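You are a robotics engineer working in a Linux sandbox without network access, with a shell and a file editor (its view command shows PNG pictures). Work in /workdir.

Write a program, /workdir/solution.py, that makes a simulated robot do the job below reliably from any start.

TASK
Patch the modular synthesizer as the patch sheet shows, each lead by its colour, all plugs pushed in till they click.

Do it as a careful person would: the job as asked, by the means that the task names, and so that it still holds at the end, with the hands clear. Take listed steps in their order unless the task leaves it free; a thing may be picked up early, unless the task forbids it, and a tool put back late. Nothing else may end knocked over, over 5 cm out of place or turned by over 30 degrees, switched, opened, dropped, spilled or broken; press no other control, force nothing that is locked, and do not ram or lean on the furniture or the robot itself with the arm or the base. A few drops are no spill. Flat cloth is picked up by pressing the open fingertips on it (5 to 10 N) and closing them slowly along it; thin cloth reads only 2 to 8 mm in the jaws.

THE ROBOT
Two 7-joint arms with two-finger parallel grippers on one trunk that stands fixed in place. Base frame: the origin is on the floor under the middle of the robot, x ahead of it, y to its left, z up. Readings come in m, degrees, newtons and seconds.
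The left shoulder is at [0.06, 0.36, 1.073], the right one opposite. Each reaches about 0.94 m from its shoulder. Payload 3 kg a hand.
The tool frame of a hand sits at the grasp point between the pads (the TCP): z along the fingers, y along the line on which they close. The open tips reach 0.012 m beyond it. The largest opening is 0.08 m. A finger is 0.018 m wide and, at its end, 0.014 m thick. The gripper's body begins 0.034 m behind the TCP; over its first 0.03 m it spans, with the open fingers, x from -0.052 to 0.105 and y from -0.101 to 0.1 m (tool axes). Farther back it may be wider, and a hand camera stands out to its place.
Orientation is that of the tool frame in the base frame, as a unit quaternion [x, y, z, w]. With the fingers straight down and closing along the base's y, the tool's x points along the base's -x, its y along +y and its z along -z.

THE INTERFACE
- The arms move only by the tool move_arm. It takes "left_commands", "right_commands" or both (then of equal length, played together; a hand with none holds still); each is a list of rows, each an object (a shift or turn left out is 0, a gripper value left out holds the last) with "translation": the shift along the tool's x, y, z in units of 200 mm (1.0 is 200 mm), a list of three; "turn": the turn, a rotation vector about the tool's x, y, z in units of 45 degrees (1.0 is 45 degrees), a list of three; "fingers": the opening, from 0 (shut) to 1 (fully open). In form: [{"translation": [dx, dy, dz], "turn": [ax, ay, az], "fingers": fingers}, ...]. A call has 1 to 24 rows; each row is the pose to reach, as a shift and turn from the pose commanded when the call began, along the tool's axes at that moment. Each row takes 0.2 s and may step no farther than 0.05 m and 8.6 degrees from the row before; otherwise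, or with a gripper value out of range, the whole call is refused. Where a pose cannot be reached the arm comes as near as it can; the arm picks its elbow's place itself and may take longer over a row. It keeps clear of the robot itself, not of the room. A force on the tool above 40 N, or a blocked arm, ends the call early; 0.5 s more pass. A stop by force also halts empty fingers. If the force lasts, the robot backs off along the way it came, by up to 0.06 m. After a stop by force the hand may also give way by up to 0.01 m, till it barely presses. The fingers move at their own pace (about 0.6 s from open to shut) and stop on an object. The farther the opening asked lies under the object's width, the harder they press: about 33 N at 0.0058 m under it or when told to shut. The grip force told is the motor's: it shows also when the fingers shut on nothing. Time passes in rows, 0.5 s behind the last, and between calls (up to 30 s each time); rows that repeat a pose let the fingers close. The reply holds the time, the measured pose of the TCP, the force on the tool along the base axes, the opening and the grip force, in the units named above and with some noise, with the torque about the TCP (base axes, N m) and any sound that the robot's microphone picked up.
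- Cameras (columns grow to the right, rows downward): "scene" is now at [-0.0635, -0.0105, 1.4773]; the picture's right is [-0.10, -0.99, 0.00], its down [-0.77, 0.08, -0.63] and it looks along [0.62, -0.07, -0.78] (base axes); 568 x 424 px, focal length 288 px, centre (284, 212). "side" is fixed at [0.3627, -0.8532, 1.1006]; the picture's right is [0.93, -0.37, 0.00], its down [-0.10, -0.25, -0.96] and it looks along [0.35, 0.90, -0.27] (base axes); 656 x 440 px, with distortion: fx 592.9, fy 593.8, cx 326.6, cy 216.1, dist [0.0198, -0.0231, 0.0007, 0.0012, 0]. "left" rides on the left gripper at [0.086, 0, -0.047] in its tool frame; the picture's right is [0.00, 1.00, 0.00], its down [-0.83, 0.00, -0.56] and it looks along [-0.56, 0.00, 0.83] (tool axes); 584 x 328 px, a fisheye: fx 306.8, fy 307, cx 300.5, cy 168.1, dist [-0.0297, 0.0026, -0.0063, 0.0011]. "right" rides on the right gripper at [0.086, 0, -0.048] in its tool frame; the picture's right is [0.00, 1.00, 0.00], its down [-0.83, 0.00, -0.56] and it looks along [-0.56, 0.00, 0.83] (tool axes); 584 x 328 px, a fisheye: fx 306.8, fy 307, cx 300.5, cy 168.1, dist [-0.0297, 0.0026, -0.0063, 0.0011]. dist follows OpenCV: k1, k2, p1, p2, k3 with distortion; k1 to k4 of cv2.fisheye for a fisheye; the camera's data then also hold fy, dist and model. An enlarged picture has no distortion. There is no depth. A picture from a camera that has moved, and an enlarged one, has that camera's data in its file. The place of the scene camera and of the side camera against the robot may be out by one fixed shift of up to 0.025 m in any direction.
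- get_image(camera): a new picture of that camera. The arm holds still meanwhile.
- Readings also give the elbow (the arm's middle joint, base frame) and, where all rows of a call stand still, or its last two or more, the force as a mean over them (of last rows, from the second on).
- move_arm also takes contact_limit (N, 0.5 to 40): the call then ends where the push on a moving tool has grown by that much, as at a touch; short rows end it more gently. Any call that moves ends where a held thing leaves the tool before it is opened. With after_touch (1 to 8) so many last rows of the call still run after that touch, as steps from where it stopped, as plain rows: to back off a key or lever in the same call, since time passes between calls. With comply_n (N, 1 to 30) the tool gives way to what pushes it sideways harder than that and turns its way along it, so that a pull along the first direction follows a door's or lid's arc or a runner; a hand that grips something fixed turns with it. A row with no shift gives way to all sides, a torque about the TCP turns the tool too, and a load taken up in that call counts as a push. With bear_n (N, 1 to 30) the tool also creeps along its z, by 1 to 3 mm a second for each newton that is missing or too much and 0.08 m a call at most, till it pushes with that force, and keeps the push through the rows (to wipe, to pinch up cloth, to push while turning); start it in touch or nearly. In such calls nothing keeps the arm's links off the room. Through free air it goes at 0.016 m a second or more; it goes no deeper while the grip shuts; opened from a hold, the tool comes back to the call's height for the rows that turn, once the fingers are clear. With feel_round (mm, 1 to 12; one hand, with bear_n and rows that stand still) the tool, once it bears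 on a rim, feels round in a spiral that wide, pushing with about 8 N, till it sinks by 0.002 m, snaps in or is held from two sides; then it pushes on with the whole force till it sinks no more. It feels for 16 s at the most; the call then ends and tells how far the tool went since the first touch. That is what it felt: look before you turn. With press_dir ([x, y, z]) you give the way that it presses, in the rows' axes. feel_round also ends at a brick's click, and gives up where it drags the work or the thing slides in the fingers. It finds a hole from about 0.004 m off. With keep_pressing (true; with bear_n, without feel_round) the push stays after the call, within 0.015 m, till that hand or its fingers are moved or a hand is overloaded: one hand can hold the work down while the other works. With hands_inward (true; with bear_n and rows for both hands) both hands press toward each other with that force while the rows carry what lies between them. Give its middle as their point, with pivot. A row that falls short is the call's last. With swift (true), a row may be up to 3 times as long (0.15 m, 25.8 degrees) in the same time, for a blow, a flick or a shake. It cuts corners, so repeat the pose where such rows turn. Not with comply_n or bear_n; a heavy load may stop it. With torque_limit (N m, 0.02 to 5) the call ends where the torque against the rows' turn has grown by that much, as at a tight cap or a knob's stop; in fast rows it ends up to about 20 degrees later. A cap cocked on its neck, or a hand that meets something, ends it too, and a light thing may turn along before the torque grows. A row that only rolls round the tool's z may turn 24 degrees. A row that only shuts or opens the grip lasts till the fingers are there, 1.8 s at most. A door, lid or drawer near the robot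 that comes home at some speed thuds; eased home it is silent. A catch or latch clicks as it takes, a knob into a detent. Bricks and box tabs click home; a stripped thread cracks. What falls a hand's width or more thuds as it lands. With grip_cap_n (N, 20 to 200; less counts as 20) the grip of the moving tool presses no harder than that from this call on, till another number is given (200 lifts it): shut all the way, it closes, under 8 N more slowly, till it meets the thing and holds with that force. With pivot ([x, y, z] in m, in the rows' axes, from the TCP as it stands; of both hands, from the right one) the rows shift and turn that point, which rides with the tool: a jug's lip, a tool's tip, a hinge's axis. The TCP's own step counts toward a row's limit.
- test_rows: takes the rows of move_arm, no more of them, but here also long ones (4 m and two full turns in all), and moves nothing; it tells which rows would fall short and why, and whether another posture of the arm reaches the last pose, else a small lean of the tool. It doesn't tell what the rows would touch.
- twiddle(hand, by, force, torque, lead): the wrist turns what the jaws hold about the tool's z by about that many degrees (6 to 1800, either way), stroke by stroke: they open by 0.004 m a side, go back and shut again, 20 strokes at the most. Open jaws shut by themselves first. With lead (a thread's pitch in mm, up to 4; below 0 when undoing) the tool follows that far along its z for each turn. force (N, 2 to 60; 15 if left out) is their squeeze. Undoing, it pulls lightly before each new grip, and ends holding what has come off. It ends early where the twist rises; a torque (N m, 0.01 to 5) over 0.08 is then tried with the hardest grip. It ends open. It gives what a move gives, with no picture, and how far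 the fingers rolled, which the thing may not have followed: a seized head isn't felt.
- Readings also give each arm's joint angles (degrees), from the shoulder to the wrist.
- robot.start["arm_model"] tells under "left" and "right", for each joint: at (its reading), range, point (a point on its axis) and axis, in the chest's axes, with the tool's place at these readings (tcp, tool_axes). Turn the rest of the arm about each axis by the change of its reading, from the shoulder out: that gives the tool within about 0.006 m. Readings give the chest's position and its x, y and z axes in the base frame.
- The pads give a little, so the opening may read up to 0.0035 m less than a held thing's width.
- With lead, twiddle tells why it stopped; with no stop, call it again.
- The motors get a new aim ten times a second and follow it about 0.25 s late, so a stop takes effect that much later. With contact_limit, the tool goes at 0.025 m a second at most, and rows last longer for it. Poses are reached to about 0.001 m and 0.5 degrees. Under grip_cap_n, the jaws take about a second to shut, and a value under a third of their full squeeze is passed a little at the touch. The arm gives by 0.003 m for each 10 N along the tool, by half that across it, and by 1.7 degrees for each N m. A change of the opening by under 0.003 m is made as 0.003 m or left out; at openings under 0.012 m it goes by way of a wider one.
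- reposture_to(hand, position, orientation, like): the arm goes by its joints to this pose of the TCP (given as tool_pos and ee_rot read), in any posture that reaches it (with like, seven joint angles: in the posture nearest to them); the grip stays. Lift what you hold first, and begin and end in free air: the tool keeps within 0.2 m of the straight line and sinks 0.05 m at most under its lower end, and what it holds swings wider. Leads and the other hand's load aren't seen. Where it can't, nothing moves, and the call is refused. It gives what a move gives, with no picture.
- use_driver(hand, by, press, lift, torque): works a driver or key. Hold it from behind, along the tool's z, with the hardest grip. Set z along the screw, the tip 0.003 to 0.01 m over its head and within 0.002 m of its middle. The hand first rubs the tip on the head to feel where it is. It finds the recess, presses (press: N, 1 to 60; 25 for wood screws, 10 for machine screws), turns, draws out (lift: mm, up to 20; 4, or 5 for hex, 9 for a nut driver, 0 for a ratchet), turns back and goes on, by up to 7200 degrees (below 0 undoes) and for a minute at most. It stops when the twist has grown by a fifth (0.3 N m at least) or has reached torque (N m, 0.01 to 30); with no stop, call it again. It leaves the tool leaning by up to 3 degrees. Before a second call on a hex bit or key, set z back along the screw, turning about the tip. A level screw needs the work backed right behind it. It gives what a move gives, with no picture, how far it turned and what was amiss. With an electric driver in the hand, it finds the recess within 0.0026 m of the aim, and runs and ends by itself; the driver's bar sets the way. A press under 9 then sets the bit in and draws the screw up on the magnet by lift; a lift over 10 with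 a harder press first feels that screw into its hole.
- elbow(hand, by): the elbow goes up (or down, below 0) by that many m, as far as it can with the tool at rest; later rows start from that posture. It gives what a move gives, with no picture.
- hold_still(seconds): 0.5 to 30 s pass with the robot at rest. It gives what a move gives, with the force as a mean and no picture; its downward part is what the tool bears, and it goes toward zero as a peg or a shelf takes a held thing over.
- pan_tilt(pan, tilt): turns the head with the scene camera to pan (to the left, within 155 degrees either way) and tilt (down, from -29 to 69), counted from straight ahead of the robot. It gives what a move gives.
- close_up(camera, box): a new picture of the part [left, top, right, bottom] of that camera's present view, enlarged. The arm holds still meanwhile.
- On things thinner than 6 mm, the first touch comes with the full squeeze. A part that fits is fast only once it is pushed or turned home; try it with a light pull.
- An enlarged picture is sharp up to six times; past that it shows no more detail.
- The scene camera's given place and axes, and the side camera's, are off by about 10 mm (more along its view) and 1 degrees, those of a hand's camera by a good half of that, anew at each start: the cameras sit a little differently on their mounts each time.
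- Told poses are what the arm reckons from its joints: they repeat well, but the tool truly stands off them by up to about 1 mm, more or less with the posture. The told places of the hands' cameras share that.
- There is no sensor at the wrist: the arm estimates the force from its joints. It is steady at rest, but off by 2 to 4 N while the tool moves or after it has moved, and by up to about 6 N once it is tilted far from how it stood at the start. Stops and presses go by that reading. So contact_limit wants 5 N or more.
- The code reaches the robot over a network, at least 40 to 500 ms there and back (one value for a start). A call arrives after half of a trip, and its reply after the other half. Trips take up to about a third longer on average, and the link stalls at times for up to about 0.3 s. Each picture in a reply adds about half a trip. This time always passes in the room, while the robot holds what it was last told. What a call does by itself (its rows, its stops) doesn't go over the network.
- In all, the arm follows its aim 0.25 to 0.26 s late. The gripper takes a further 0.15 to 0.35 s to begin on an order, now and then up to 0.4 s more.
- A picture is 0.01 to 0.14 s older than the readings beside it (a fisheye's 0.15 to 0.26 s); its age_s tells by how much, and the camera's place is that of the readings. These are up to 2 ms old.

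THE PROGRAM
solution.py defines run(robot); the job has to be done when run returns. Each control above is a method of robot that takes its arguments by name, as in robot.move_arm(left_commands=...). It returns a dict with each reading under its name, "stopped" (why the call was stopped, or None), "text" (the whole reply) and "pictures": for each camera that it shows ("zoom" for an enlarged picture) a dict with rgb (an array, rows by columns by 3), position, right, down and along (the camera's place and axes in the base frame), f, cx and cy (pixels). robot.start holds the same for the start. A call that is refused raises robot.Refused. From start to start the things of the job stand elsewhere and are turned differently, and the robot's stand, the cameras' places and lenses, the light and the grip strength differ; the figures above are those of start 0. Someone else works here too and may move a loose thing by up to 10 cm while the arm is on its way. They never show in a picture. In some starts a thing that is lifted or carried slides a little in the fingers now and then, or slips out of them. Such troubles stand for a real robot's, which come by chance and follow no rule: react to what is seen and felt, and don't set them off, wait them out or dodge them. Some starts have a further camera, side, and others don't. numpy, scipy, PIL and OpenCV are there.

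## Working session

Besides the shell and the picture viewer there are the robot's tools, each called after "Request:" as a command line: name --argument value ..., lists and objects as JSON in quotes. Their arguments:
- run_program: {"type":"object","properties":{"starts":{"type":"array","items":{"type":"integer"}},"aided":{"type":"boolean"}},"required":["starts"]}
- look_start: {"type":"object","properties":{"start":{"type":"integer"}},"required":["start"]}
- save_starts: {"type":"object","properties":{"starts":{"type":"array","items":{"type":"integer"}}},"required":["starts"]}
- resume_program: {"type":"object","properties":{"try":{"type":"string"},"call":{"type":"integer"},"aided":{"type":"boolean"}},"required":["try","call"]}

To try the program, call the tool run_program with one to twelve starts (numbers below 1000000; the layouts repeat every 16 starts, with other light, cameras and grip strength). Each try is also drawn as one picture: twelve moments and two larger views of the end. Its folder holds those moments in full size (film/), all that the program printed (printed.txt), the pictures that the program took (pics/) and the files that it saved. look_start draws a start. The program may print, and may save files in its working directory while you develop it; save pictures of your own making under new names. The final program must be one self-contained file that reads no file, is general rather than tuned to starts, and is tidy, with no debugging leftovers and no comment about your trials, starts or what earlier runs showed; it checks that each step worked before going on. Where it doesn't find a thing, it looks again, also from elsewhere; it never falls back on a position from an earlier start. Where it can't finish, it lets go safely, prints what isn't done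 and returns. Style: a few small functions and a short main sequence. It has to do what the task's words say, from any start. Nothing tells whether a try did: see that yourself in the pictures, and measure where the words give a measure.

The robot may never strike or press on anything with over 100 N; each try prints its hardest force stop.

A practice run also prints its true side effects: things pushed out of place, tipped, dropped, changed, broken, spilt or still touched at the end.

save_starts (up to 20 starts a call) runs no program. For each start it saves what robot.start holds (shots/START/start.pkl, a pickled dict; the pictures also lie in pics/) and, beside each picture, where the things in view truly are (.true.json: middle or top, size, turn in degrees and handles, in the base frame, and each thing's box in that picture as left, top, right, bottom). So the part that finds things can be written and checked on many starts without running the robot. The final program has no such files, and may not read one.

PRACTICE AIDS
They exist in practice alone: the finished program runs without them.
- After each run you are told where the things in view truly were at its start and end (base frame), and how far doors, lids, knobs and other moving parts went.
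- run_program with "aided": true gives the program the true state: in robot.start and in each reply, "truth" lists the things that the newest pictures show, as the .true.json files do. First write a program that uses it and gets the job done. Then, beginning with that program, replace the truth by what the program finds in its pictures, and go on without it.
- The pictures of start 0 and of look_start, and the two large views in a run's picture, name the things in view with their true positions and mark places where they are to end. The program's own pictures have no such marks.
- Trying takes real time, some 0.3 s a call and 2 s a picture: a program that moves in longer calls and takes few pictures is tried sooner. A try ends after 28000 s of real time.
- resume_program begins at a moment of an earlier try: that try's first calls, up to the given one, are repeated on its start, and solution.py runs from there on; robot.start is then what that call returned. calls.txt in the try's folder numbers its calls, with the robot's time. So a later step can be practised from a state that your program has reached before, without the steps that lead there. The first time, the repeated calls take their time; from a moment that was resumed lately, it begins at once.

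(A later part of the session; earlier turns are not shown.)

```bash
cd /workdir && cp final_051.py solution.py
```

```text
(no output)
```

```bash
cd /workdir && cat > solution.py <<'E'
def run(robot):
    def show(tag, reply):
        print(tag, [(t['name'], t.get('centre')) for t in reply.get('truth', []) if 'plug' in t['name']])
    show('start', robot.start)
    for camera in ('right', 'left'):
        show(camera, robot.close_up(camera=camera, box=[220, 90, 380, 250]))
E
```

```text
(no output)
```

Request:
resume_program --try "051_start7018" --call 935 --aided true

```text
start 7018: the program ran to its end; ended at 1543 s after 2 calls; force stops 0; side effects: none; picture: runs/053_start7018/film.png
truly, at the start (base frame, m): yellow patch lead middle [0.698, 0.44, 0.743]; yellow plug middle [0.732, 0.351, 0.745], turned -33.0 degrees; yellow plug middle [0.689, 0.345, 0.745], turned -133.0 degrees; green patch lead middle [0.663, -0.174, 0.743]; green plug middle [0.609, -0.093, 0.745], turned 56.0 degrees; green plug middle [0.651, -0.081, 0.745], turned 160.0 degrees; red patch lead middle [0.766, 0.469, 0.743]; red plug middle [0.821, 0.39, 0.745], turned -118.0 degrees; red plug middle [0.78, 0.374, 0.745], turned -118.0 degrees; blue patch lead middle [0.509, 0.408, 0.742]; blue plug middle [0.583, 0.347, 0.745], turned 27.0 degrees; blue plug middle [0.547, 0.321, 0.745], turned 27.0 degrees; orange patch lead middle [0.631, -0.295, 0.743]; orange plug middle [0.597, -0.205, 0.745], turned 148.0 degrees; orange plug middle [0.64, -0.2, 0.745], turned 48.0 degrees; purple patch lead middle [0.569, -0.011, 0.743]
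truly, at the end (base frame, m): yellow patch lead middle [0.816, 0.159, 0.826]; yellow plug middle [0.77, 0.134, 0.804], turned 5.0 degrees; yellow plug middle [0.769, 0.218, 0.804], turned -25.0 degrees; green patch lead middle [0.735, 0.041, 0.823]; green plug middle [0.735, 0.006, 0.803], turned -27.0 degrees; green plug middle [0.734, 0.133, 0.804], turned 178.0 degrees; red patch lead middle [0.809, 0.126, 0.833]; red plug middle [0.77, 0.091, 0.804], turned -173.0 degrees; red plug middle [0.77, 0.182, 0.804], turned 22.0 degrees; blue patch lead middle [0.773, 0.177, 0.844]; blue plug middle [0.733, 0.265, 0.803], turned -26.0 degrees; blue plug middle [0.734, 0.09, 0.803], turned -178.0 degrees; orange patch lead middle [0.816, 0.01, 0.848]; orange plug middle [0.771, 0.055, 0.803], turned -177.0 degrees; orange plug middle [0.771, -0.042, 0.804], turned 20.0 degrees; purple patch lead middle [0.806, -0.024, 0.839]
start [('yellow plug', [0.77, 0.134, 0.804]), ('yellow plug', [0.769, 0.218, 0.804]), ('green plug', [0.735, 0.006, 0.803]), ('green plug', [0.734, 0.133, 0.804]), ('red plug', [0.77, 0.091, 0.804]), ('red plug', [0.77, 0.182, 0.804]), ('blue plug', [0.733, 0.265, 0.803]), ('blue plug', [0.734, 0.09, 0.803]), ('orange plug', [0.771, 0.055, 0.803]), ('orange plug', [0.771, -0.042, 0.804])]
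right [('yellow plug', [0.77, 0.134, 0.804]), ('yellow plug', [0.769, 0.218, 0.804]), ('green plug', [0.735, 0.006, 0.803]), ('green plug', [0.734, 0.133, 0.804]), ('red plug', [0.77, 0.091, 0.804]), ('red plug', [0.77, 0.182, 0.804]), ('blue plug', [0.733, 0.265, 0.803]), ('blue plug', [0.734, 0.09, 0.803]), ('orange plug', [0.771, 0.055, 0.803]), ('orange plug', [0.771, -0.042, 0.804])]
left [('yellow plug', [0.77, 0.134, 0.804]), ('yellow plug', [0.769, 0.218, 0.804]), ('green plug', [0.735, 0.006, 0.803]), ('green plug', [0.734, 0.133, 0.804]), ('red plug', [0.77, 0.091, 0.804]), ('red plug', [0.77, 0.182, 0.804]), ('blue plug', [0.733, 0.265, 0.803]), ('blue plug', [0.734, 0.09, 0.803]), ('orange plug', [0.771, 0.055, 0.803]), ('orange plug', [0.771, -0.042, 0.804])]
```

```bash
cd /workdir && cp final_051.py solution.py && cmp solution.py runs/051_start7020/solution.py && echo "restored: same as the tested program" && python3 -m py_compile solution.py && grep -nE "open\(|pickle|truth|print\(|RESUME|start [0-9]|earlier run" solution.py
```

```text
restored: same as the tested program
1372:        print('Stopped:', trouble)
1378:    print(outcome(bench))
```

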